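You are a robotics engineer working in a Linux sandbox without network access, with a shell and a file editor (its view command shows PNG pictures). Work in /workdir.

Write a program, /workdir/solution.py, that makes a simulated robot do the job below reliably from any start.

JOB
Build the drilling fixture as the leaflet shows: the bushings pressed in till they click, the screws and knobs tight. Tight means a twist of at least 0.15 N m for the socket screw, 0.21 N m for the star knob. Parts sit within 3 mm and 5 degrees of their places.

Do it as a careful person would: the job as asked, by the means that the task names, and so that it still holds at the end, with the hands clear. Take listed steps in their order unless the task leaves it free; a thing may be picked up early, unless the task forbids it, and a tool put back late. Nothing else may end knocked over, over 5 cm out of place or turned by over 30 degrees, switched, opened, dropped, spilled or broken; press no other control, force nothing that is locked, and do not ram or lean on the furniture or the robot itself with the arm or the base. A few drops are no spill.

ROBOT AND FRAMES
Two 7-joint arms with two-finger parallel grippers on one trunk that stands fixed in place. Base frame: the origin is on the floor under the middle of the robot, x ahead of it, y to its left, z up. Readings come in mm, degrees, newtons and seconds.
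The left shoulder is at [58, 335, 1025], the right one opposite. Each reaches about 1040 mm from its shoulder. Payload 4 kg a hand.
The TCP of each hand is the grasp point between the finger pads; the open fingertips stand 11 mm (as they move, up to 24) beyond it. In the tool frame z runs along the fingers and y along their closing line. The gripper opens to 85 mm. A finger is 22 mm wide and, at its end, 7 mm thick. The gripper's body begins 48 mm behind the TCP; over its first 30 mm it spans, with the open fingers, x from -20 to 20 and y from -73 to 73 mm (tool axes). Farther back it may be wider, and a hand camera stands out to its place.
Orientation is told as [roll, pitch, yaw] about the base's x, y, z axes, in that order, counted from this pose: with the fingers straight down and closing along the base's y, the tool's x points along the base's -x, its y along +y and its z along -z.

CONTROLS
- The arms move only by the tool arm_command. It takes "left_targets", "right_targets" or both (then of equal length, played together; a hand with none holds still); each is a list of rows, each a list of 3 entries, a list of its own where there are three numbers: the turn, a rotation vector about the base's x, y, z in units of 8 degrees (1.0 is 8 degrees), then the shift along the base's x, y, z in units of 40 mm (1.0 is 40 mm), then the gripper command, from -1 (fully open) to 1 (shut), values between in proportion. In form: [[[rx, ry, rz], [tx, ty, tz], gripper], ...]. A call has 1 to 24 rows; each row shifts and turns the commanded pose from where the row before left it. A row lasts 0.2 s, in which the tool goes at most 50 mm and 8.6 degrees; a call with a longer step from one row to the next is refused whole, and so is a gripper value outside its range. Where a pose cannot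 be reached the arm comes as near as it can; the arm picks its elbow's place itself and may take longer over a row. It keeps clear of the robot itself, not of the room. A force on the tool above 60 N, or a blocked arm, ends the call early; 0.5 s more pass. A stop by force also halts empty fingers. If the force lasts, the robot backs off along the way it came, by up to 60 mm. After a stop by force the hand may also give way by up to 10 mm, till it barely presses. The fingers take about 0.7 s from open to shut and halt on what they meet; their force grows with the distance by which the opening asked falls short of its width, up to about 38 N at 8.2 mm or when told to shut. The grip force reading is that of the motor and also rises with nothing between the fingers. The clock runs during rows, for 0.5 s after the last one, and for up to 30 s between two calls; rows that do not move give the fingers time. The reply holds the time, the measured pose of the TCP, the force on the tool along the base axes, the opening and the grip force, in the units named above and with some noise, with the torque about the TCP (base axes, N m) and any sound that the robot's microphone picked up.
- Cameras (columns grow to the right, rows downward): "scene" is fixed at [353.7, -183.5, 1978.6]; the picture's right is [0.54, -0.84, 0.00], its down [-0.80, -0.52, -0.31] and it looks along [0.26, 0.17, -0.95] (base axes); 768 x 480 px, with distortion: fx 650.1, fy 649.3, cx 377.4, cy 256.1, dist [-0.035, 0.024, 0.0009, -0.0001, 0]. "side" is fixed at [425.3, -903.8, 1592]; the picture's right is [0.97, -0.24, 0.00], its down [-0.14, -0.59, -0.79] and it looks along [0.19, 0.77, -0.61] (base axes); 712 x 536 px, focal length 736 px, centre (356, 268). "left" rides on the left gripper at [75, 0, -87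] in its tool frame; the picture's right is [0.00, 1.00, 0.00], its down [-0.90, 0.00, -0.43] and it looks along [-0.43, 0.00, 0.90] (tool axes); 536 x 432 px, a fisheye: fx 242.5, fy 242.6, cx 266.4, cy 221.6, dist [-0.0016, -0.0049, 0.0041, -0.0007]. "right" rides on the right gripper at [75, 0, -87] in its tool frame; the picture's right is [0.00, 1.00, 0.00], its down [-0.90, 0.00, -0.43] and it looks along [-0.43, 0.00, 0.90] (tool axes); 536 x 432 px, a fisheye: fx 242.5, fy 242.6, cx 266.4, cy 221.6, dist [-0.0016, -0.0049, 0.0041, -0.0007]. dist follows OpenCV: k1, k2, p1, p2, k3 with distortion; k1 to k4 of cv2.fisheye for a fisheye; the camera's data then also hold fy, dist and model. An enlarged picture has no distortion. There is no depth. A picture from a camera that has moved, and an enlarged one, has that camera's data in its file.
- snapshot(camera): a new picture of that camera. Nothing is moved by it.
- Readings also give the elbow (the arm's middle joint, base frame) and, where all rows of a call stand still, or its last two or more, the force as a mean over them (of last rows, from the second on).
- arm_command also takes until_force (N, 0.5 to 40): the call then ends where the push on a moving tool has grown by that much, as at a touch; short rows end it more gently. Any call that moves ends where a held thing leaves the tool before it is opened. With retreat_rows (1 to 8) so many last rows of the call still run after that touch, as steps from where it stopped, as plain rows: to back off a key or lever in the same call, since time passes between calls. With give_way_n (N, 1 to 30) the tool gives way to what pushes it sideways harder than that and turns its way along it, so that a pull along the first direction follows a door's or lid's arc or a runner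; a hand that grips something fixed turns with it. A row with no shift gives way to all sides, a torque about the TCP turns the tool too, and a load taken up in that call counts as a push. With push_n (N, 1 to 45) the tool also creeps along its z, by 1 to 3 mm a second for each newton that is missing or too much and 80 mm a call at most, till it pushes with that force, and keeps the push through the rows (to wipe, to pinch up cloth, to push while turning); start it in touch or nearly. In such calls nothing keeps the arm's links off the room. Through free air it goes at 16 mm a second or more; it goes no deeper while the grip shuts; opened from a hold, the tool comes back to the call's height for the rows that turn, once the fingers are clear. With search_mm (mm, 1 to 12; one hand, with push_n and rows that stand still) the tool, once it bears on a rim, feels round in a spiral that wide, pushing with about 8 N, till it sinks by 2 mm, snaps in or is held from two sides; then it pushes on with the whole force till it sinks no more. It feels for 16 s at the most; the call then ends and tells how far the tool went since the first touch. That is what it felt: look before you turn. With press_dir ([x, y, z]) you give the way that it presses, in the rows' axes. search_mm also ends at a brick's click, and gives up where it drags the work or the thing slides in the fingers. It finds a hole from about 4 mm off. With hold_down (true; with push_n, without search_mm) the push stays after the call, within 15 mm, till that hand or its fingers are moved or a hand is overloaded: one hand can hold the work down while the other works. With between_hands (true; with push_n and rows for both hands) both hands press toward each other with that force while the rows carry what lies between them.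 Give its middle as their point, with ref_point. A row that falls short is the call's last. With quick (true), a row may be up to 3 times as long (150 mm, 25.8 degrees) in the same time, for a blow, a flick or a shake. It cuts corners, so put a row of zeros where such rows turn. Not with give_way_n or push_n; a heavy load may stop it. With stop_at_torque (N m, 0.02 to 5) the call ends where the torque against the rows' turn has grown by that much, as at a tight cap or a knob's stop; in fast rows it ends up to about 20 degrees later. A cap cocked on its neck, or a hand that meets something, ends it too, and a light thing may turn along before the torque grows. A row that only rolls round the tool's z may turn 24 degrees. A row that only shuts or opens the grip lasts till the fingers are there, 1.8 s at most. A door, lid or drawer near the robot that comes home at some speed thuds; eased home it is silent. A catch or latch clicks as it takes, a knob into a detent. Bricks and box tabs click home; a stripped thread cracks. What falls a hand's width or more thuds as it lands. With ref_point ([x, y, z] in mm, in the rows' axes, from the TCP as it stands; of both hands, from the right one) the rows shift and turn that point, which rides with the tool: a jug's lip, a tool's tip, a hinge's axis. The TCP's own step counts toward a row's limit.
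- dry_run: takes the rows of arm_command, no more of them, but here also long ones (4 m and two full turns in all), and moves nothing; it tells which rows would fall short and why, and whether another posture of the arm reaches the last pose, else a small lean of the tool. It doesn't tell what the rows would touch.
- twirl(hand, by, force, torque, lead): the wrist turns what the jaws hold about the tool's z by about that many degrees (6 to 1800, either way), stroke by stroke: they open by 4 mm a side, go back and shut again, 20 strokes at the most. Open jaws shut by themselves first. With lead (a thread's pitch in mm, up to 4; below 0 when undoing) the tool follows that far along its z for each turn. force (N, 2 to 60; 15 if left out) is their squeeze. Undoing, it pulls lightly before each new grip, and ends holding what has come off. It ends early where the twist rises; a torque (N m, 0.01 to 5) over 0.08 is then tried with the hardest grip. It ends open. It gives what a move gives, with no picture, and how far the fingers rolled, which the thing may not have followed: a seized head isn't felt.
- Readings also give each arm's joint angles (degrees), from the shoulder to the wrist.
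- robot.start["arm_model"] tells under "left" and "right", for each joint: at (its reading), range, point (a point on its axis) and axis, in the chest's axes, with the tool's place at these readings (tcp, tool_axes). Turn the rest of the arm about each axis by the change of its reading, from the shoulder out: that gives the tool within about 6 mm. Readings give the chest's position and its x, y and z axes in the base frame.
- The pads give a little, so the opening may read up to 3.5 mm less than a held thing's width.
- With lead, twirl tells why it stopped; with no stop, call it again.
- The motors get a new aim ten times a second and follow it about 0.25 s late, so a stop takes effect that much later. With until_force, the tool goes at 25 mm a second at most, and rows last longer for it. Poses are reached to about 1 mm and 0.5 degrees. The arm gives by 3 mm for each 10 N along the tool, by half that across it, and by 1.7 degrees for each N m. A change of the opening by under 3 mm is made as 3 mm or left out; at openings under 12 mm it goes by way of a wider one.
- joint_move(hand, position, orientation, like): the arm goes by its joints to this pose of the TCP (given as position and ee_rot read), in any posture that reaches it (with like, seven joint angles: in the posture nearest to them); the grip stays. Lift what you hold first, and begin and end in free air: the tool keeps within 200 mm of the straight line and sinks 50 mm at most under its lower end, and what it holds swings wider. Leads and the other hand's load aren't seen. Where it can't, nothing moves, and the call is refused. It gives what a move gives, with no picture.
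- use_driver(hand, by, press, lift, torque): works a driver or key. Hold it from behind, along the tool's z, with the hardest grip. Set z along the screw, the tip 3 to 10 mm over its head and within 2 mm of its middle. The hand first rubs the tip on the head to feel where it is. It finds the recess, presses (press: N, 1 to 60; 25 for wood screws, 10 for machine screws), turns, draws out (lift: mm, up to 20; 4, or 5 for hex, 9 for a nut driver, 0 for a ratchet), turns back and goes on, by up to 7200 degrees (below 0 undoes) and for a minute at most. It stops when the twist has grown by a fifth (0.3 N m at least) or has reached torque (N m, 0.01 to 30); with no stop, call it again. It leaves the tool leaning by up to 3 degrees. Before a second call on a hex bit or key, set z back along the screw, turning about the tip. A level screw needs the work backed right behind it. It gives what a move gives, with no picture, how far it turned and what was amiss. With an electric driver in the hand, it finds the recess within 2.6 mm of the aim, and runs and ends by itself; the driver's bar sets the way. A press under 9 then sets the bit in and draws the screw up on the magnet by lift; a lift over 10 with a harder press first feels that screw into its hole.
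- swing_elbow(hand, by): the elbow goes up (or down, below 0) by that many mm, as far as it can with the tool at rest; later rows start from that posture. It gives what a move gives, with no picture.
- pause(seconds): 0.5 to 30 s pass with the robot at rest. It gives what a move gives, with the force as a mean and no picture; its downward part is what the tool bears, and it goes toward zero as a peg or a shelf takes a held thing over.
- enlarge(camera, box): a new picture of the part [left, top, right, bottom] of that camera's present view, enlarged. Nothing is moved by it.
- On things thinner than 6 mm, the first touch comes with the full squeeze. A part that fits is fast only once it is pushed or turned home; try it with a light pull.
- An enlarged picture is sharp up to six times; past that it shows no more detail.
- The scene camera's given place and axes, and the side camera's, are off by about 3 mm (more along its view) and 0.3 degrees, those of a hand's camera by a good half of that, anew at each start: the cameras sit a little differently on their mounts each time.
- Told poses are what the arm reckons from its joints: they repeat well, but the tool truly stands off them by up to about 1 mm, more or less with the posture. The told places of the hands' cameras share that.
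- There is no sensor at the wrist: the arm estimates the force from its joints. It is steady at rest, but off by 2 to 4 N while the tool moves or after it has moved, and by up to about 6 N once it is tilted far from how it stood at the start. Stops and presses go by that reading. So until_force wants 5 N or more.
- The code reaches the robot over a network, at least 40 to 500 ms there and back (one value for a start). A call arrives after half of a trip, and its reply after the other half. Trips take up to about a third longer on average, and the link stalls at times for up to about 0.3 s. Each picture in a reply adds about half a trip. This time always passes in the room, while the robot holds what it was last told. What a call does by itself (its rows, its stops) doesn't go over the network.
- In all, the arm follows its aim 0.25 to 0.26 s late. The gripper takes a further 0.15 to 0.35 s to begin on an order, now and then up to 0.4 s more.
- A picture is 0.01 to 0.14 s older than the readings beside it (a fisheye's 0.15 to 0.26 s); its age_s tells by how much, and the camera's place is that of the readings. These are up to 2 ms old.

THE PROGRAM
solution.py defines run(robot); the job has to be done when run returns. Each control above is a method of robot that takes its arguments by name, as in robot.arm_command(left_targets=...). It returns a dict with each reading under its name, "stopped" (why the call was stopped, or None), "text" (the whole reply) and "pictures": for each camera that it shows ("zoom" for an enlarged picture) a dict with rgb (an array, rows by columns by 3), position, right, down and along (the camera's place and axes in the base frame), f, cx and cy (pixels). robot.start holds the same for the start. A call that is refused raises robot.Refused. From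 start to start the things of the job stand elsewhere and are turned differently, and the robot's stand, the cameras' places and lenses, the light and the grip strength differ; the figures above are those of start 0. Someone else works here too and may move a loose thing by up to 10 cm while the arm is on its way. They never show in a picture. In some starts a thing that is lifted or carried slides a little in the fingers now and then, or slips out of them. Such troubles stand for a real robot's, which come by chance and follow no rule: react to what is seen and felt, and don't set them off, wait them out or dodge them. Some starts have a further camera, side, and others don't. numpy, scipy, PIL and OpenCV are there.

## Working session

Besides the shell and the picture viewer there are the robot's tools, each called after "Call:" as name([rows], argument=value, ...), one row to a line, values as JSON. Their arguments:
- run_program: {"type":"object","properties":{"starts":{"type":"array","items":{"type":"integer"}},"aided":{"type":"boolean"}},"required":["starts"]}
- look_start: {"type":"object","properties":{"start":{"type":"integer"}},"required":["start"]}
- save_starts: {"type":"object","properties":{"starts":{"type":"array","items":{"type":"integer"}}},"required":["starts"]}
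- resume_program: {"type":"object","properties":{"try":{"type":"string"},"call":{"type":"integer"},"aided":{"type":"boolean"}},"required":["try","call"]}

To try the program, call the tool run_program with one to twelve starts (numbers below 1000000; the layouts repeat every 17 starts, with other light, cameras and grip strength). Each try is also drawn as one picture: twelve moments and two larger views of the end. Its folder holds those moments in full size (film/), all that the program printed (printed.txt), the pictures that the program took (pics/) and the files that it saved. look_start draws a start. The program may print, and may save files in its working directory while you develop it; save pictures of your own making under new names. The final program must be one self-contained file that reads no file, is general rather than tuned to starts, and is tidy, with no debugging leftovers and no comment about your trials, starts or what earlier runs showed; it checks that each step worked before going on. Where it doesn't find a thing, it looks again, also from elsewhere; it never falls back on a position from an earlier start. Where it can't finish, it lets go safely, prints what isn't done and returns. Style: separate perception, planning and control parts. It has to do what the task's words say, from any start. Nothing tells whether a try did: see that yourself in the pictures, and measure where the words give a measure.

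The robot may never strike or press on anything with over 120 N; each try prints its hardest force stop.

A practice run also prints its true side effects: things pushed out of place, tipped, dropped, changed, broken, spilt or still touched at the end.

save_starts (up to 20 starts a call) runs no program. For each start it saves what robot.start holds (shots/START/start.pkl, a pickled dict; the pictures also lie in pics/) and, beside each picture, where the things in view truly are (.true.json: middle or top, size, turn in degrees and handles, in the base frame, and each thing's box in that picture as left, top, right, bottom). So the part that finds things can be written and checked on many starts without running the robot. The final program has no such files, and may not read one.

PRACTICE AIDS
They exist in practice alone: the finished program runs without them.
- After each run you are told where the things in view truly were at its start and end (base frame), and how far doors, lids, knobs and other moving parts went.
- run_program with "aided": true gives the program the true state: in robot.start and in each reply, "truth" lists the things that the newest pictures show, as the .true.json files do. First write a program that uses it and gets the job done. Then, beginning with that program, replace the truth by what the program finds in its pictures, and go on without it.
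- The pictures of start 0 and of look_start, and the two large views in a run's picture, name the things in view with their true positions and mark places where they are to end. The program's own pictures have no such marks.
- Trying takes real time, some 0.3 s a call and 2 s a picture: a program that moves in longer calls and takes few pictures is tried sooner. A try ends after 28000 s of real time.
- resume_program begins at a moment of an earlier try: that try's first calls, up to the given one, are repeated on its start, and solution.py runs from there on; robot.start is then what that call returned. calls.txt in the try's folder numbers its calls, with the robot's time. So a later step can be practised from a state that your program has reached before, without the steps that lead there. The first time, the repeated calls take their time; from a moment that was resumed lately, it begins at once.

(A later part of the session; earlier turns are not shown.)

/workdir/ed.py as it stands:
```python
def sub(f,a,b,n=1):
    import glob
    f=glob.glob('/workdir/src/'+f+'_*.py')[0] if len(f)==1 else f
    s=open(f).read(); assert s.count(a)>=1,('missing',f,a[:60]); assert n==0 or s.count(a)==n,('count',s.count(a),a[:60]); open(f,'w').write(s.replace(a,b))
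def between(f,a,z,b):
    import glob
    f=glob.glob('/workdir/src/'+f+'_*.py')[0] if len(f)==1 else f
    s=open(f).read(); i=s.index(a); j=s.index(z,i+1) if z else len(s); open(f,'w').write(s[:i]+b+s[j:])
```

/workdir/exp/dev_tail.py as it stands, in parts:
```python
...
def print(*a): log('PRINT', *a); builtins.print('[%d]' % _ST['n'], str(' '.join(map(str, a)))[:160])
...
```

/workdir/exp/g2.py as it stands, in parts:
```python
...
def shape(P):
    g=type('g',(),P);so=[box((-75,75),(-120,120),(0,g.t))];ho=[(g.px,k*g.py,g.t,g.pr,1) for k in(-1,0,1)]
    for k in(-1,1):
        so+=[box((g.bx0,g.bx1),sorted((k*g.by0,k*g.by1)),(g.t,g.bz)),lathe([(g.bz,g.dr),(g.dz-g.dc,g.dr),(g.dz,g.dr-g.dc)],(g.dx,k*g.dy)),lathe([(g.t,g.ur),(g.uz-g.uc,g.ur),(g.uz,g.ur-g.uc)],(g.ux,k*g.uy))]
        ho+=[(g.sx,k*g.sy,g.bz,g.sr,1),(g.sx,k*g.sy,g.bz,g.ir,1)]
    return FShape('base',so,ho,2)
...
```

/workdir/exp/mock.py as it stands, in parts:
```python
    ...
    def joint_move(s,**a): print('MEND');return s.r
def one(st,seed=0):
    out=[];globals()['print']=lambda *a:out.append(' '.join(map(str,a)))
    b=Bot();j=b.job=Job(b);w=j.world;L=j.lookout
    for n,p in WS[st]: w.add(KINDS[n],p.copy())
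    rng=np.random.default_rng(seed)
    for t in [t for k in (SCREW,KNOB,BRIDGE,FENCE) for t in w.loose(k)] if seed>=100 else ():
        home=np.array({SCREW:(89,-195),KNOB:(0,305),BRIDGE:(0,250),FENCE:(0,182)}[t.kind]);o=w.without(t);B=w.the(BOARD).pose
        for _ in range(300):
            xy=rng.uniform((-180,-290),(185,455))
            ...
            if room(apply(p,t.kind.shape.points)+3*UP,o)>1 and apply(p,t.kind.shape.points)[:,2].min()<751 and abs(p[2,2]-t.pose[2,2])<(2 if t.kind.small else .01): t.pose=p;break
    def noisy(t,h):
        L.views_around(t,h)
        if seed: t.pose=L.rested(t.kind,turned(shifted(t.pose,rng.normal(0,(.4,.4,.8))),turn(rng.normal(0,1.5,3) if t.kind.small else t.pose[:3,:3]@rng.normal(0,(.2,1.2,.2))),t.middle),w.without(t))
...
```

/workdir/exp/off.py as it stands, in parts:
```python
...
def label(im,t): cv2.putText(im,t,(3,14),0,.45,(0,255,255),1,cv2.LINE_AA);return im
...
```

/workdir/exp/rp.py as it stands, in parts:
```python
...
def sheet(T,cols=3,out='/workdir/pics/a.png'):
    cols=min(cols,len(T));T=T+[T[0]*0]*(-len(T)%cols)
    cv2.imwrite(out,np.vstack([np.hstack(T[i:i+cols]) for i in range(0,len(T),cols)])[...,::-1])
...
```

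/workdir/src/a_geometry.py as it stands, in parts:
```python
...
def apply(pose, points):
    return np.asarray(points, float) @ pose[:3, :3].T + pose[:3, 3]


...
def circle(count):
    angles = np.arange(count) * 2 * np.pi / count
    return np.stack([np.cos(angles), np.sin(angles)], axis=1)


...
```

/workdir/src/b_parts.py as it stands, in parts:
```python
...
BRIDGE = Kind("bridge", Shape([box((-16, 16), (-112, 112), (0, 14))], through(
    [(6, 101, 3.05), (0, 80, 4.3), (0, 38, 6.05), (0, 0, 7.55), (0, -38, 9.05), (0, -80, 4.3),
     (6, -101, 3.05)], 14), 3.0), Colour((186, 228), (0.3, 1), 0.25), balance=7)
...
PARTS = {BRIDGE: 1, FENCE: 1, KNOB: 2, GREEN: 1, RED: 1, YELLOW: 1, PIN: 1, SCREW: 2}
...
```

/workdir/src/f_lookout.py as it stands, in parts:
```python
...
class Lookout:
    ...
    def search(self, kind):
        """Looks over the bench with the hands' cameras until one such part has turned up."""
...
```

Call:
run_program(starts=[25,26,29,30,32,33,41])

```text
start 25: the program ran to its end; ended at 2430 s after 1073 calls; force stops 0; side effects: none; picture: runs/017_start25/film.png
truly, at the start (base frame, mm): bushing bridge middle [555.0, 86.0, 756.0], turned -106.0 degrees; fixture fence middle [842.0, 229.0, 751.0], turned -7.0 degrees; stop pin middle [747.0, -345.0, 773.0], turned -90.0 degrees; socket screw middle [658.0, -306.0, 754.0], turned -137.0 degrees; socket screw middle [596.0, -213.0, 754.0], turned -84.0 degrees; star knob middle [709.0, 24.0, 762.0], turned 2.0 degrees; star knob middle [689.0, 301.0, 753.0], turned -130.0 degrees; red drill bushing middle [705.0, -345.0, 770.0], turned -90.0 degrees; yellow drill bushing middle [610.0, -345.0, 770.0], turned -90.0 degrees; green drill bushing middle [657.0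, -345.0, 770.0], turned -90.0 degrees; t-handle hex key middle [760.0, -435.0, 812.0], turned -90.0 degrees; fixture parts board middle [715.0, -150.0, 769.0], turned -90.0 degrees; drilling fixture base middle [725.0, -150.0, 777.0], turned -90.0 degrees
truly, at the end (base frame, mm): bushing bridge middle [706.0, -149.0, 796.0], turned -90.0 degrees; fixture fence middle [776.0, -150.0, 778.0], turned -90.0 degrees; stop pin middle [669.0, -194.0, 769.0], turned -41.0 degrees; socket screw middle [706.0, -229.0, 794.0], turned 107.0 degrees; socket screw middle [706.0, -69.0, 794.0], turned 108.0 degrees; star knob middle [776.0, -219.0, 802.0], turned -30.0 degrees; star knob middle [776.0, -79.0, 802.0], turned -166.0 degrees; red drill bushing middle [706.0, -111.0, 802.0], turned -122.0 degrees; yellow drill bushing middle [706.0, -149.0, 802.0], turned -76.0 degrees; green drill bushing middle [706.0, -187.0, 802.0], turned -94.0 degrees
[430] The left screw bears 0.18 N m.
[481] The right screw bears 0.19 N m.
[862] The left knob bears 0.51 N m.
[960] The right knob bears 0.28 N m.
[1073] The drilling fixture is built.
[1073] real 2740 cpu 194 sim 2424 MB 432

start 26: the program ran to its end; ended at 2386 s after 1070 calls; force stops 0; side effects: none; picture: runs/017_start26/film.png
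truly, at the start (base frame, mm): bushing bridge middle [655.0, 201.0, 756.0], turned -107.0 degrees; fixture fence middle [715.0, 32.0, 767.0], turned 0.0 degrees; stop pin middle [747.0, -345.0, 773.0], turned -90.0 degrees; socket screw middle [584.0, -228.0, 754.0], turned 158.0 degrees; socket screw middle [856.0, -71.0, 754.0], turned -95.0 degrees; star knob middle [796.0, 247.0, 753.0], turned -166.0 degrees; star knob middle [558.0, -2.0, 762.0], turned -120.0 degrees; red drill bushing middle [705.0, -345.0, 770.0], turned -90.0 degrees; yellow drill bushing middle [610.0, -345.0, 770.0], turned -90.0 degrees; green drill bushing middle [657.0, -345.0, 770.0], turned -90.0 degrees; t-handle hex key middle [760.0, -435.0, 812.0], turned -90.0 degrees; fixture parts board middle [715.0, -150.0, 769.0], turned -90.0 degrees; drilling fixture base middle [725.0, -150.0, 777.0], turned -90.0 degrees
truly, at the end (base frame, mm): bushing bridge middle [704.0, -150.0, 796.0], turned -90.0 degrees; fixture fence middle [774.0, -150.0, 778.0], turned 90.0 degrees; stop pin middle [668.0, -196.0, 769.0], turned -39.0 degrees; socket screw middle [704.0, -230.0, 794.0], turned -163.0 degrees; socket screw middle [704.0, -70.0, 794.0], turned 119.0 degrees; star knob middle [774.0, -81.0, 802.0], turned 76.0 degrees; star knob middle [774.0, -221.0, 802.0], turned -155.0 degrees; red drill bushing middle [704.0, -112.0, 802.0], turned -64.0 degrees; yellow drill bushing middle [704.0, -150.0, 802.0], turned -82.0 degrees; green drill bushing middle [703.0, -188.0, 802.0], turned -43.0 degrees
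[419] The left screw bears 0.22 N m.
[471] The right screw bears 0.19 N m.
[858] The left knob bears 0.24 N m.
[947] The right knob bears 0.57 N m.
[1070] The drilling fixture is built.
[1070] real 2746 cpu 171 sim 2383 MB 432

start 29: the program ran to its end; ended at 2393 s after 1205 calls; force stops 0; side effects: none; picture: runs/017_start29/film.png
truly, at the start (base frame, mm): bushing bridge middle [767.0, 255.0, 753.0], turned 123.0 degrees; fixture fence middle [715.0, 32.0, 767.0], turned 0.0 degrees; stop pin middle [747.0, -345.0, 773.0], turned -90.0 degrees; socket screw middle [860.0, -139.0, 754.0], turned -78.0 degrees; socket screw middle [584.0, -315.0, 754.0], turned 146.0 degrees; star knob middle [610.0, -156.0, 762.0], turned -28.0 degrees; star knob middle [548.0, 59.0, 762.0], turned 15.0 degrees; red drill bushing middle [705.0, -345.0, 770.0], turned -90.0 degrees; yellow drill bushing middle [610.0, -345.0, 770.0], turned -90.0 degrees; green drill bushing middle [657.0, -345.0, 770.0], turned -90.0 degrees; t-handle hex key middle [760.0, -435.0, 812.0], turned -90.0 degrees; drilling fixture base middle [725.0, -150.0, 777.0], turned -90.0 degrees; fixture parts board middle [715.0, -150.0, 769.0], turned -90.0 degrees
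truly, at the end (base frame, mm): bushing bridge middle [706.0, -149.0, 796.0], turned -90.0 degrees; fixture fence middle [776.0, -149.0, 778.0], turned 90.0 degrees; stop pin middle [670.0, -194.0, 769.0], turned -40.0 degrees; socket screw middle [706.0, -69.0, 794.0], turned 105.0 degrees; socket screw middle [706.0, -229.0, 794.0], turned 64.0 degrees; star knob middle [776.0, -219.0, 802.0], turned -29.0 degrees; star knob middle [776.0, -79.0, 802.0], turned -28.0 degrees; red drill bushing middle [706.0, -111.0, 802.0], turned -63.0 degrees; yellow drill bushing middle [706.0, -149.0, 802.0], turned -79.0 degrees; green drill bushing middle [706.0, -187.0, 802.0], turned -50.0 degrees
[245] Setback: the socket screw is not between the fingers.
[539] The left screw bears 0.20 N m.
[587] The right screw bears 0.19 N m.
[1017] The left knob bears 0.44 N m.
[1110] The right knob bears 0.41 N m.
[1205] The drilling fixture is built.
[1205] real 2768 cpu 193 sim 2391 MB 437

start 30: the program ran to its end; ended at 2834 s after 1212 calls; force stops 0; side effects: none; picture: runs/017_start30/film.png
truly, at the start (base frame, mm): bushing bridge middle [656.0, 355.0, 753.0], turned 90.0 degrees; fixture fence middle [658.0, 207.0, 767.0], turned -3.0 degrees; stop pin middle [747.0, -245.0, 773.0], turned -90.0 degrees; socket screw middle [581.0, -129.0, 754.0], turned 118.0 degrees; socket screw middle [574.0, -312.0, 754.0], turned -127.0 degrees; star knob middle [788.0, 327.0, 753.0], turned 119.0 degrees; star knob middle [851.0, 37.0, 762.0], turned -34.0 degrees; red drill bushing middle [705.0, -245.0, 770.0], turned -90.0 degrees; yellow drill bushing middle [610.0, -245.0, 770.0], turned -90.0 degrees; green drill bushing middle [657.0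, -245.0, 770.0], turned -90.0 degrees; t-handle hex key middle [760.0, -335.0, 812.0], turned -90.0 degrees; fixture parts board middle [715.0, -50.0, 769.0], turned -90.0 degrees; drilling fixture base middle [725.0, -50.0, 777.0], turned -90.0 degrees
truly, at the end (base frame, mm): bushing bridge middle [706.0, -49.0, 796.0], turned -90.0 degrees; fixture fence middle [776.0, -48.0, 778.0], turned -89.0 degrees; stop pin middle [670.0, -94.0, 769.0], turned -37.0 degrees; socket screw middle [706.0, -129.0, 794.0], turned -53.0 degrees; socket screw middle [705.0, 31.0, 794.0], turned -136.0 degrees; star knob middle [775.0, 21.0, 802.0], turned 32.0 degrees; star knob middle [776.0, -119.0, 802.0], turned -126.0 degrees; red drill bushing middle [706.0, -11.0, 802.0], turned -39.0 degrees; yellow drill bushing middle [706.0, -49.0, 802.0], turned -62.0 degrees; green drill bushing middle [706.0, -87.0, 802.0], turned -46.0 degrees; hinge box middle [610.0, -685.0, 748.0], turned -6.0 degrees
[281] Setback: the socket screw is not between the fingers.
[344] Setback: the right screw sits badly in the fingers.
[486] The left screw bears 0.21 N m.
[523] The right screw bears 0.21 N m.
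[1010] The left knob bears 0.26 N m.
[1096] The right knob bears 0.39 N m.
[1102] Setback: the fixture's base is not where it was.
[1212] The drilling fixture is built.
[1212] real 2996 cpu 204 sim 2826 MB 437

start 32: the program ran to its end; ended at 2925 s after 1258 calls; force stops 0; side effects: none; picture: runs/017_start32/film.png
truly, at the start (base frame, mm): bushing bridge middle [835.0, 281.0, 754.0], turned 113.0 degrees; fixture fence middle [715.0, 82.0, 767.0], turned 0.0 degrees; stop pin middle [747.0, -295.0, 773.0], turned -90.0 degrees; socket screw middle [856.0, -315.0, 754.0], turned 50.0 degrees; socket screw middle [655.0, -383.0, 754.0], turned -63.0 degrees; star knob middle [598.0, 242.0, 762.0], turned -35.0 degrees; star knob middle [591.0, 306.0, 753.0], turned 14.0 degrees; red drill bushing middle [705.0, -295.0, 770.0], turned -90.0 degrees; yellow drill bushing middle [610.0, -295.0, 770.0], turned -90.0 degrees; green drill bushing middle [657.0, -295.0, 770.0], turned -90.0 degrees; hinge box middle [610.0, -735.0, 748.0], turned -6.0 degrees; drilling fixture base middle [725.0, -100.0, 777.0], turned -90.0 degrees; fixture parts board middle [715.0, -100.0, 769.0], turned -90.0 degrees; shelf pin box middle [715.0, -740.0, 749.0], turned 5.0 degrees
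truly, at the end (base frame, mm): bushing bridge middle [705.0, -99.0, 796.0], turned -90.0 degrees; fixture fence middle [775.0, -99.0, 778.0], turned -90.0 degrees; stop pin middle [669.0, -144.0, 769.0], turned -39.0 degrees; socket screw middle [705.0, -19.0, 794.0], turned 72.0 degrees; socket screw middle [706.0, -179.0, 794.0], turned -167.0 degrees; star knob middle [776.0, -169.0, 802.0], turned -59.0 degrees; star knob middle [775.0, -29.0, 802.0], turned -44.0 degrees; red drill bushing middle [705.0, -61.0, 802.0], turned -49.0 degrees; yellow drill bushing middle [705.0, -99.0, 802.0], turned -66.0 degrees; green drill bushing middle [705.0, -137.0, 802.0], turned -44.0 degrees
[134] Setback: the bridge is not between the fingers.
[302] Setback: the fingers missed the socket screw.
[606] The left screw bears 0.20 N m.
[657] The right screw bears 0.26 N m.
[1073] The left knob bears 0.42 N m.
[1160] The right knob bears 0.49 N m.
[1258] The drilling fixture is built.
[1258] real 3073 cpu 196 sim 2917 MB 407

start 33: the program ran to its end; ended at 2317 s after 1054 calls; force stops 0; side effects: none; picture: runs/017_start33/film.png
truly, at the start (base frame, mm): bushing bridge middle [715.0, 150.0, 763.0], turned 0.0 degrees; fixture fence middle [748.0, 293.0, 751.0], turned -174.0 degrees; stop pin middle [747.0, -295.0, 773.0], turned -90.0 degrees; socket screw middle [855.0, -341.0, 754.0], turned -126.0 degrees; socket screw middle [622.0, -374.0, 754.0], turned 102.0 degrees; star knob middle [572.0, -45.0, 762.0], turned 111.0 degrees; star knob middle [593.0, 204.0, 762.0], turned -1.0 degrees; red drill bushing middle [705.0, -295.0, 770.0], turned -90.0 degrees; yellow drill bushing middle [610.0, -295.0, 770.0], turned -90.0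 degrees; green drill bushing middle [657.0, -295.0, 770.0], turned -90.0 degrees; t-handle hex key middle [760.0, -385.0, 812.0], turned -90.0 degrees; fixture parts board middle [715.0, -100.0, 769.0], turned -90.0 degrees; drilling fixture base middle [725.0, -100.0, 777.0], turned -90.0 degrees
truly, at the end (base frame, mm): bushing bridge middle [706.0, -100.0, 796.0], turned -90.0 degrees; fixture fence middle [776.0, -100.0, 778.0], turned 90.0 degrees; stop pin middle [670.0, -145.0, 769.0], turned -41.0 degrees; socket screw middle [706.0, -20.0, 794.0], turned 102.0 degrees; socket screw middle [706.0, -180.0, 794.0], turned -84.0 degrees; star knob middle [776.0, -170.0, 802.0], turned 91.0 degrees; star knob middle [776.0, -30.0, 802.0], turned -44.0 degrees; red drill bushing middle [706.0, -62.0, 802.0], turned -43.0 degrees; yellow drill bushing middle [706.0, -100.0, 802.0], turned -71.0 degrees; green drill bushing middle [706.0, -138.0, 802.0], turned -45.0 degrees
[455] The left screw bears 0.23 N m.
[513] The right screw bears 0.21 N m.
[878] The left knob bears 0.60 N m.
[958] The right knob bears 0.34 N m.
[1054] The drilling fixture is built.
[1054] real 2740 cpu 164 sim 2314 MB 405

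start 41: the program ran to its end; ended at 2498 s after 1160 calls; force stops 0; side effects: none; picture: runs/017_start41/film.png
truly, at the start (base frame, mm): bushing bridge middle [598.0, 332.0, 759.0], turned 131.0 degrees; fixture fence middle [867.0, 170.0, 760.0], turned -92.0 degrees; stop pin middle [747.0, -145.0, 773.0], turned -90.0 degrees; socket screw middle [665.0, -210.0, 754.0], turned -104.0 degrees; socket screw middle [621.0, 28.0, 754.0], turned -150.0 degrees; star knob middle [822.0, 368.0, 762.0], turned -50.0 degrees; star knob middle [732.0, 396.0, 762.0], turned 56.0 degrees; red drill bushing middle [705.0, -145.0, 770.0], turned -90.0 degrees; yellow drill bushing middle [610.0, -145.0, 770.0], turned -90.0 degrees; green drill bushing middle [657.0, -145.0, 770.0], turned -90.0 degrees; t-handle hex key middle [760.0, -235.0, 812.0], turned -90.0 degrees; fixture parts board middle [715.0, 50.0, 769.0], turned -90.0 degrees; drilling fixture base middle [725.0, 50.0, 777.0], turned -90.0 degrees
truly, at the end (base frame, mm): bushing bridge middle [705.0, 50.0, 796.0], turned -90.0 degrees; fixture fence middle [775.0, 49.0, 778.0], turned -90.0 degrees; stop pin middle [669.0, 4.0, 769.0], turned -27.0 degrees; socket screw middle [705.0, -31.0, 794.0], turned 113.0 degrees; socket screw middle [705.0, 129.0, 794.0], turned 48.0 degrees; star knob middle [775.0, -21.0, 802.0], turned -91.0 degrees; star knob middle [775.0, 119.0, 802.0], turned 3.0 degrees; red drill bushing middle [705.0, 88.0, 802.0], turned -19.0 degrees; yellow drill bushing middle [705.0, 50.0, 802.0], turned -42.0 degrees; green drill bushing middle [705.0, 12.0, 802.0], turned -57.0 degrees; hinge box middle [610.0, -585.0, 748.0], turned -6.0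 degrees
[458] The left screw bears 0.21 N m.
[513] The right screw bears 0.21 N m.
[974] The left knob bears 0.27 N m.
[1053] The right knob bears 0.62 N m.
[1160] The drilling fixture is built.
[1160] real 2893 cpu 173 sim 2494 MB 380
```

```bash
cd /workdir; cp -r src /tmp/src_017; cut -c1-110 /tmp/mock2.txt | uniq | awk '/^==/{n=0} n++<7' | head -90
```

```text
== 0/100 picks 11 rows 2598 30s
== 1/101 picks 12 rows 2668 37s
== 2/102 picks 12 rows 2751 51s
== 3/103 picks 13 rows 2865 50s
== 4/104 picks 13 rows 2773 50s
== 5/105 picks 12 rows 2771 77s
== 7/106 picks 13 rows 2944 101s
== 8/107 picks 12 rows 2653 139s
== 9/108 picks 13 rows 2768 76s
== 10/109 picks 10 rows 2355 34s
== 14/110 picks 12 rows 2727 49s
== 15/111 picks 12 rows 2704 51s
== 0/112 picks 10 rows 1330 395s
   socket screw [ 827. -327.  755.] NONE
   push socket screw [-12.   0.   0.] False
   push socket screw [-14.  -8.   0.] False
   push socket screw [-21.  12.   0.] False
   push socket screw [-14. -24.   0.] False
   push socket screw [-14.  24.   0.] False
== 1/113 picks 13 rows 2769 59s
== 2/114 picks 12 rows 2657 47s
== 3/115 picks 13 rows 2822 69s
== 4/116 picks 13 rows 2801 50s
== 5/117 picks 11 rows 2606 33s
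== 7/118 picks 12 rows 2783 65s
== 8/119 picks 10 rows 2355 34s
== 9/120 picks 15 rows 3116 80s
== 10/121 picks 12 rows 2620 49s
== 14/122 picks 19 rows 3453 286s
   socket screw [ 873. -217.  755.] NONE
   push socket screw [-28.   0.   0.] False
   push socket screw [-24. -14.   0.] False
   push socket screw [-24.  14.   0.] False
   push socket screw [-14. -24.   0.] False
   push socket screw [-8. 14.  0.] False
== 15/123 picks 12 rows 2634 61s
== 0/124 picks 14 rows 3013 110s
== 1/125 picks 16 rows 2381 48s
   bridge [891. 276. 753.] NONE
   push base [-70.  -0.  -0.] True
   push bridge [-99.  12.   0.] True
Setback: the fingers cannot get at the bridge.
GIVEUP a step leads nowhere
   push base [70.  0.  0.] True
== 2/126 picks 13 rows 2810 83s
== 3/127 picks 13 rows 2782 68s
== 4/128 picks 13 rows 2750 70s
== 5/129 picks 15 rows 3121 85s
== 7/130 picks 11 rows 2577 62s
== 8/131 picks 13 rows 2710 55s
== 9/132 picks 14 rows 2936 53s
== 10/133 picks 13 rows 2772 53s
== 14/134 picks 11 rows 2634 42s
== 15/135 picks 11 rows 2556 38s
```

```bash
cd /workdir; for s in 25 26 30; do echo == $s; grep -E "TWIST|twirl|>> tighten|bears" runs/017_start$s/log.txt | python3 -c "
import sys,re
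o=''
for l in sys.stdin:
    if 'TWIST' in l: o+=' '+l.split()[-1]
    elif 'twirl' in l:
        m=re.search(r\"'fingers rolled': '([-\d.]+)'\",l);k=re.search(r\"'strokes': '(\d+)'\",l)
        o+=' [%s/%s%s]'%(m and m[1],k and k[1],' STOP' if 'STOP' in l else '')
    elif 'bears' in l: print(l.split('PRINT')[1].strip()[4:15],o);o=''
"; done
```

```text
== 25
left screw   [900.0/6] [900.0/6] [562.0/7 STOP] [200.0/3] 0.01 -0.01 -0.10 0.18 0.21
right screw  [900.0/6] [900.0/6] [615.0/6 STOP] [200.0/3] 0.14 0.09 0.03 0.00 -0.02 -0.02 0.16 0.21 0.19
left knob b  [860.0/6] [720.0/5] [578.0/6 STOP] 0.51 0.21 0.69
right knob   [900.0/6] [720.0/5] [552.0/6 STOP] 0.59 0.28
== 26
left screw   [900.0/6] [730.0/5] [511.0/6 STOP] [200.0/3] 0.05 0.00 -0.09 -0.08 0.22 0.29
right screw  [890.0/6] [720.0/5] [720.0/5] [294.0/10] [200.0/2] 0.16 0.13 0.07 -0.00 -0.05 -0.11 0.14 0.24 0.19
left knob b  [850.0/6] [730.0/5] [579.0/6 STOP] 0.46 0.24
right knob   [900.0/6] [720.0/5] [552.0/6 STOP] 0.62 0.57
== 30
left screw   [900.0/6] [890.0/6] [373.0/5 STOP] [200.0/3] 0.27 0.21
right screw  [900.0/6] [750.0/5] [502.0/5 STOP] [180.0/4 STOP] 0.29 0.21
left knob b  [870.0/6] [720.0/5] [553.0/6 STOP] 0.26 0.61
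right knob   [900.0/6] [740.0/5] [508.0/5 STOP] 0.68 0.39
```

```bash
cd /workdir; grep -ho "'heard': '[^']*'" runs/01[67]_*/log.txt | sort | uniq -c; grep -H "'heard'" runs/017_*/log.txt | grep -v snap | cut -c1-60; W=150 ./L 017_start32 127 137 a | grep -v "^.*credit"; echo; W=150 ./L 017_start29 240 246 a; echo;  W=150 ./L 017_start30 277 282 a; grep -E "plan_transfer" runs/017_start29/log.txt | awk '$1>"[200" && $1<"[250"' | cut -c1-170;  grep -E "plan_transfer" runs/017_start30/log.txt | awk '$1>"[250" && $1<"[400"' | cut -c1-170
```

```text
     36 'heard': 'snap'
      1 'heard': 'thud'
runs/017_start30/log.txt:[281 579s]    . arm_c r 24  [663.7,
[127] . arm_c r 1 [592.8, -93.7, 788.7] [-0.2, 0.1, -90.6] F [0.5, 2.0, -0.3] g 41.2 q [ 14 54 -20 74 19 55 53] 
[128] . arm_c r 1 [590.5, -93.2, 788.6] [0.2, -0.1, -90.0] F [2.1, 0.6, 0.3] g 41.2 q [ 14 53 -19 75 19 55 53] 
[129] . arm_c r 1 [591.8, -93.6, 788.7] [0.2, -0.1, -90.1] F [1.7, 0.6, -0.7] g 41.2 q [ 14 54 -19 75 19 55 53] 
[130] . arm_c r 1 [591.0, -93.2, 788.6] [-0.2, 0.1, -90.1] F [1.5, 1.1, 0.4] g 41.2 q [ 14 54 -20 74 19 55 53] 
[131] . arm_c r 1 [591.9, -93.7, 788.4] [-0.2, 0.1, -90.1] F [0.3, 0.2, -1.0] g 41.2 q [ 14 54 -20 74 19 55 53] 
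[132] . arm_c r 7 uf8 [590.7, -93.9, 774.8] [-0.1, -0.1, -90.4] F [0.2, 1.1, 0.0] g 41.2 q [ 14 55 -19 75 19 54 52] 
[133] . arm_c r 1 [590.9, -93.7, 775.0] [0.0, 0.0, -90.4] F [-0.2, 0.7, -0.6] g 32.0 q [ 14 55 -19 75 19 54 52] 
[134] . arm_c r 8 [591.3, -93.6, 791.4] [0.0, 0.0, -90.4] F [0.1, 1.9, -1.2] g 0.0 q [ 14 53 -20 75 19 55 53] STOP stopped in row 6 (right hand): the 
[134] PRINT Setback: the bridge is not between the fingers.
[134] >> let_go
[135] . arm_c r 8 [590.7, -93.6, 836.6] [-0.1, 0.0, -90.4] F [0.3, 1.3, -1.2] g 0.0 q [ 14 50 -20 72 18 61 54] 
[137] . arm_c r 24 [341.8, -561.3, 1060.0] [-0.1, 0.1, 145.8] F [0.4, 2.4, -0.5] g 0.0 q [-29 8 12 96 -2 77 8] 

[240] #290 fit socket screw [594.2 134.8 755.8] t84.5 y149.9 d[0.23 0.66 0. ] a0.1
[240] #291 credit socket screw 0.83
[241] . arm_c l 6 uf8 [602.8, 148.8, 790.7] [0.0, -44.3, -119.8] F [-0.2, -4.3, -0.1] g 22.0 q [-15 74 -40 55 -2 77 -65] 
[242] . arm_c l 1 [602.8, 149.7, 791.0] [0.4, -44.8, -120.6] F [0.6, -3.2, -0.6] g 22.0 q [-15 74 -40 55 -2 78 -64] 
[243] . arm_c l 8 uf8 [602.3, 149.6, 774.8] [-0.5, -44.5, -119.9] F [-0.2, -2.1, 0.7] g 22.0 q [-15 75 -39 54 -2 78 -64] 
[244] . arm_c l 1 [602.3, 149.7, 774.9] [-0.5, -44.5, -119.4] F [-0.1, -1.6, 0.3] g 11.5 q [-15 75 -39 55 -2 77 -64] 
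[245] . arm_c l 8 [602.9, 150.1, 799.2] [-0.5, -44.5, -119.4] F [-0.2, -3.7, -0.8] g 0.0 q [-15 73 -39 55 -2 78 -65] STOP stopped in row 6 (left hand)
[245] PRINT Setback: the socket screw is not between the fingers.
[245] >> let_go

[277] . arm_c r 8 uf8 [658.7, -382.3, 775.1] [0.1, -44.8, 89.8] F [0.7, 0.1, 2.8] g 20.4 q [-26 70 -4 54 -37 80 -52] 
[278] . arm_c r 1 [658.8, -382.4, 775.4] [0.1, -44.8, 89.8] F [0.7, 0.1, 3.0] g 11.5 q [-26 70 -4 54 -37 80 -52] 
[279] . arm_c r 8 [658.6, -382.6, 821.4] [0.0, -44.7, 89.9] F [0.3, 1.5, 0.8] g 11.5 q [-26 66 -4 54 -37 83 -54] 
[279] >> insert right right screw
[281] . arm_c r 24 [663.7, -351.5, 915.6] [-20.0, -40.3, 118.1] F [-1.4, -2.6, 0.9] g 0.0 q [-25 57 -8 55 -35 85 -41] STOP stopped in row 8 (right han
[281] PRINT Setback: the socket screw is not between the fingers.
[281] >> let_go
[227 366s]   #276 plan_transfer socket screw left c3.2 fit=1 exact=1 w13.0/22.0 pick [604.1 146.4 775.2] t135.6 y59.7 put [700.4 -52.9 831.7] t140.0 y-75.0 (0.5s)
[235 380s]   #288 plan_transfer socket screw left c3.2 fit=1 exact=1 w13.0/22.0 pick [602.5 148.9 775.2] t135.5 y60.0 put [700.4 -52.9 831.7] t140.0 y-75.0 (0.4s)
[257 527s]   #266 plan_transfer socket screw right c3.3 fit=1 exact=1 w13.0/22.0 pick [ 659.2 -381.6  775.3] t135.8 y-90.4 put [ 700.3 -147.5  831.7] t140.0 y75.1 (0.7s)
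[265 548s]   #278 plan_transfer socket screw right c3.3 fit=1 exact=1 w13.0/22.0 pick [ 658.9 -381.2  775.3] t135.5 y-90.0 put [ 700.3 -147.5  831.7] t140.0 y75.1 (0.6s)
[304 587s]   #311 plan_transfer socket screw right c3.9 fit=1 exact=1 w13.0/22.0 pick [ 651.1 -297.8  776.8] t155.2 y99.2 put [ 704.8 -150.1  828.3] t120.0 y90.1 (1.0s)
[312 620s]   #323 plan_transfer socket screw right c3.9 fit=1 exact=1 w13.0/22.0 pick [ 650.3 -297.9  777. ] t155.8 y99.6 put [ 704.8 -150.1  828.3] t120.0 y90.1 (1.0s)
[368 716s]   #354 plan_transfer socket screw right c3.6 fit=1 exact=1 w13.0/22.0 pick [ 659.8 -380.8  773.8] t125.7 y89.9 put [ 704.8 -146.7  831.1] t150.0 y-89.9 (0.5s)
[376 737s]   #366 plan_transfer socket screw right c3.6 fit=1 exact=1 w13.0/22.0 pick [ 660.2 -380.4  773.8] t125.7 y91.4 put [ 704.8 -146.7  831.1] t150.0 y-89.9 (0.5s)
```

```bash
cd /workdir; W=150 ./L 017_start30 330 352 a | cut -c1-140; W=150 ./L 017_start30 1096 1116; sed -n '/0\/112/,/^== 1\/113/p' /tmp/mock2.txt | tail -4; sed -n '/14\/122/,/^== 15\/123/p' /tmp/mock2.txt | tail -4
```

```text
[330] #329 fit base [723.6 -50.2 749. ] t0.2 y-0.0 d[-1.1 0.4 -0.42] a0.2
[331] #330 fit base [725.3 -50.7 750.2] t0.1 y0.2 d[ 0.57 -0.19 0.78] a0.1
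[331] >> measure_load right
[333] #331 refit socket screw 0.85 [ 704. -128.4 845.5] t1.9 y-90.0 d[-0.18 1.8 -0.88] a1.8
[335] . arm_c r 1 [705.3, -152.8, 858.7] [-0.3, 61.6, -90.5] F [1.1, -1.3, 0.6] g 11.5 q [-29 84 -67 54 6 64 93] 
[336] . arm_c r 2 [704.1, -152.5, 847.7] [-0.4, 61.5, -90.5] F [-0.4, -1.2, 1.3] g 11.5 q [-29 84 -67 55 6 64 93] 
[337] . arm_c r 1 [704.6, -152.9, 847.7] [0.7, 61.0, -89.6] F [-0.4, 0.5, -0.2] g 11.5 q [-29 84 -67 55 7 63 94] 
[338] . arm_c r 1 [704.5, -152.4, 847.7] [-0.4, 61.5, -90.6] F [-1.6, -0.1, -0.4] g 11.5 q [-29 85 -67 54 6 64 93] 
[339] . arm_c r 1 [704.5, -152.5, 847.9] [-0.4, 61.5, -90.5] F [-1.5, 0.0, -0.3] g 11.5 q [-29 84 -67 54 6 64 93] 
[340] . arm_c r 1 [704.2, -153.7, 848.7] [0.7, 61.5, -89.5] F [-1.6, 0.1, -0.5] g 11.5 q [-29 84 -67 55 6 63 94] 
[341] . arm_c r 1 [704.2, -152.6, 848.1] [-0.3, 61.0, -90.5] F [-0.2, 0.4, 0.3] g 11.5 q [-29 84 -67 54 7 64 93] 
[341] >> measure_load right
[344] #332 refit socket screw 0.83 [ 703.1 -130.3 832.1] t3.5 y-90.2 d[-0.11 -1.09 -0.6 ] a2.9
[344] PRINT Setback: the right screw sits badly in the fingers.
[344] >> let_go
[346] . arm_c l 24 [388.6, 480.6, 1036.3] [5.5, -3.5, -147.2] F [0.0, -1.7, 1.0] g 42.0 q [-74 20 -60 96 11 76 -20] 
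[347] . arm_c l 6 [320.3, 601.0, 1080.8] [0.4, 0.1, -133.8] F [2.0, -1.8, -0.3] g 42.0 q [-89 15 -54 89 12 82 -13] 
[347] >> lay_down right
[349] . arm_c r 24 [674.5, -296.5, 897.9] [-31.5, -14.6, 156.9] F [-0.7, 0.4, 1.4] g 11.5 q [-25 57 -30 58 -9 73 -17] 
[350] . arm_c r 15 [658.5, -376.2, 827.5] [-0.1, -20.3, 89.8] F [-0.1, -0.8, 1.9] g 11.5 q [-19 55 -10 64 -12 66 -72] 
[351] . arm_c r 7 uf8 [657.6, -376.4, 796.7] [0.5, -19.8, 89.6] F [1.1, -1.9, 4.1] g 11.5 q [-19 57 -10 65 -12 63 -71] 
[352] . arm_c r 8 uf8 [658.6, -376.6, 781.6] [-0.1, -20.3, 89.8] F [0.7, -0.3, 3.3] g 11.5 q [-19 59 -10 66 -13 61 -70] 
[1096] PRINT The right knob bears 0.39 N m.
[1096] STATE
[1096] >> mount right knob
[1096] >> tighten right knob
[1101] #694 fit base [623.6 -50.2 750. ] t0.0 y-1.6 d[-0.51 0.9 0.37] a1.2
[1102] #695 refit base 0.46 [637.2 -43.9 749.7] t0.3 y-10.8 d[13.69 6.38 -0.24] a9.2
[1102] PRINT Setback: the fixture's base is not where it was.
[1102] >> let_go
[1107] #697 refit base 0.73 [637.5 -43.9 749.6] t0.0 y-10.5 d[13.4 7.14 0. ] a10.1
[1107] STATE
[1107] >> mount right knob
[1107] >> tighten right knob
[1113] #699 fit base [636.6 -44. 749.6] t0.1 y-11.0 d[-0.92 -0.06 0.05] a0.4
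[1114] >> seated right knob star knob
[1114] #700 refit star knob 0.45 [ 672.5 -122.2 787.3] t0.3 y75.6 d[ 0.07 0.03 -8.57] a18.6
[1114] #701 refit star knob 0.98 [ 672.8 -121.1 788.3] t0.4 y73.3 d[ 0.44 1.14 -7.58] a20.9
[1114] SEATED right knob [ 0.2 1.2 -1.3] t0.4 y84.2
[1114] STATE
[1114] >> mount stop pin
[1114] >> review
Setback: the socket screw cannot be pushed along.
GIVEUP the socket screw cannot be pushed along
Not done: left screw, right screw, red bushing, yellow bushing, green bushing, fence, left knob, right knob, stop pin.
== 1/113 picks 13 rows 2769 59s
   push socket screw [24. 14.  0.] False
   push socket screw [28.  0.  0.] False
Setback: the socket screw cannot be pushed along.
== 15/123 picks 12 rows 2634 61s
```

```bash
cd /workdir; export OMP_NUM_THREADS=1; V=1 timeout 500 python3 exp/mock.py 1/125 1/2 2>&1 | cut -c1-120 | awk '/^==/{n=0} n++<12'; for s in 25 26 29 30 32 33 41; do grep -A8 "knob bears" runs/017_start$s/log.txt | grep -E "fit base" | awk '{printf "%s %s; ", $4,$NF}'; echo; done
```

```text
== 1/125 picks 16 rows 2381 40s
   bridge [891. 276. 753.] NONE
   push base [-70.  -0.  -0.] True
   push bridge [-99.  12.   0.] True
Setback: the fingers cannot get at the bridge.
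   bridge [791. 287. 752.] l ROUGH2.3 c5.8 l17/16 w34 [840. 155. 751.] 1s
   bridge [840. 155. 756.] l c2.0 l20/20 w32 [840. 155. 751.] 1s
   bridge [840. 155. 756.] l c2.0 l20/20 w32 [840. 155. 751.] 1s
   bridge [840. 155. 756.] l c2.8 l20/20 w32 [840. 155. 751.] 1s
   bridge [840. 155. 756.] l c3.2 l20/20 w32 [840. 155. 751.] 1s
   bridge [840. 155. 756.] l c4.0 l20/20 w32 [840. 155. 751.] 1s
   bridge [841. 156. 756.] l c4.2 l40/40 w32 [840. 155. 751.] 1s
== 1/2 picks 16 rows 2145 29s
   bridge [795. 161. 756.] l c1.4 l20/20 w32 [840. 155. 751.] 1s
   bridge [841. 155. 756.] l c2.0 l20/20 w32 [840. 155. 751.] 1s
   bridge [840. 155. 756.] l c3.2 l10/10 w32 [840. 155. 751.] 1s
   bridge [840. 155. 756.] l c3.2 l30/30 w32 [840. 155. 751.] 1s
   bridge [840. 155. 756.] l c3.2 l20/20 w32 [840. 155. 751.] 1s
   bridge [840. 155. 756.] l c4.2 l40/40 w32 [830. 145. 751.] 1s
   bridge [830. 145. 756.] l c2.4 l20/20 w32 [840. 155. 751.] 1s
   bridge [840. 155. 756.] l c4.4 l30/30 w32 [840. 155. 751.] 1s
   bridge [840. 155. 756.] l c4.8 l40/40 w32 [830. 145. 751.] 1s
   bridge [830. 146. 756.] l c3.1 l20/20 w32 [840. 155. 751.] 1s
   bridge [840. 155. 756.] l c5.4 l40/40 w32 [830. 145. 751.] 1s
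fit (0.0s); fit (0.0s); refit (0.4s); 
fit (0.0s); fit (0.0s); 
fit (0.0s); fit (0.0s); 
fit (0.0s); fit (0.0s); refit (0.3s); 
fit (0.1s); fit (0.0s); 
fit (0.0s); fit (0.0s); 
fit (0.0s); fit (0.0s); 
```

```bash
cd /workdir; export OMP_NUM_THREADS=1; cat > /tmp/e5.py <<'E'
from ed import *
sub('exp/mock.py','''    def noisy(t,h):''','''    if only: return j
    def noisy(t,h):''')
sub('exp/mock.py','def one(st,seed=0):','''def top(w,name=''):
    im=np.full((450,1000,3),255,np.uint8)
    for t in w.things:
        for s in t.kind.shape.solids:
            p=apply(t.pose,s.corners);h=cv2.convexHull(np.c_[520-p[:,1],940-p[:,0]].astype(np.int32))
            cv2.polylines(im,[h],True,(0,0,255) if t.kind is BRIDGE else (255,0,0) if t.kind in PARTS else (0,0,0),1)
        if t.kind is BRIDGE: p=apply(t.pose,(0,100,0));cv2.circle(im,(int(520-p[1]),int(940-p[0])),5,(0,0,255),-1)
    return label(im,name)
def one(st,seed=0,only=False):''')
E
PYTHONPATH=. python3 /tmp/e5.py; cat > /tmp/q6.py <<'E'
__name__='x';exec(open('/workdir/exp/mock.py').read())
sheet([top(one(a,b,True).world,f'{a}/{b}') for a,b in((1,125),(1,2),(0,112),(14,122))],2)
E
python3 /tmp/q6.py
```

```text
(no output)
```

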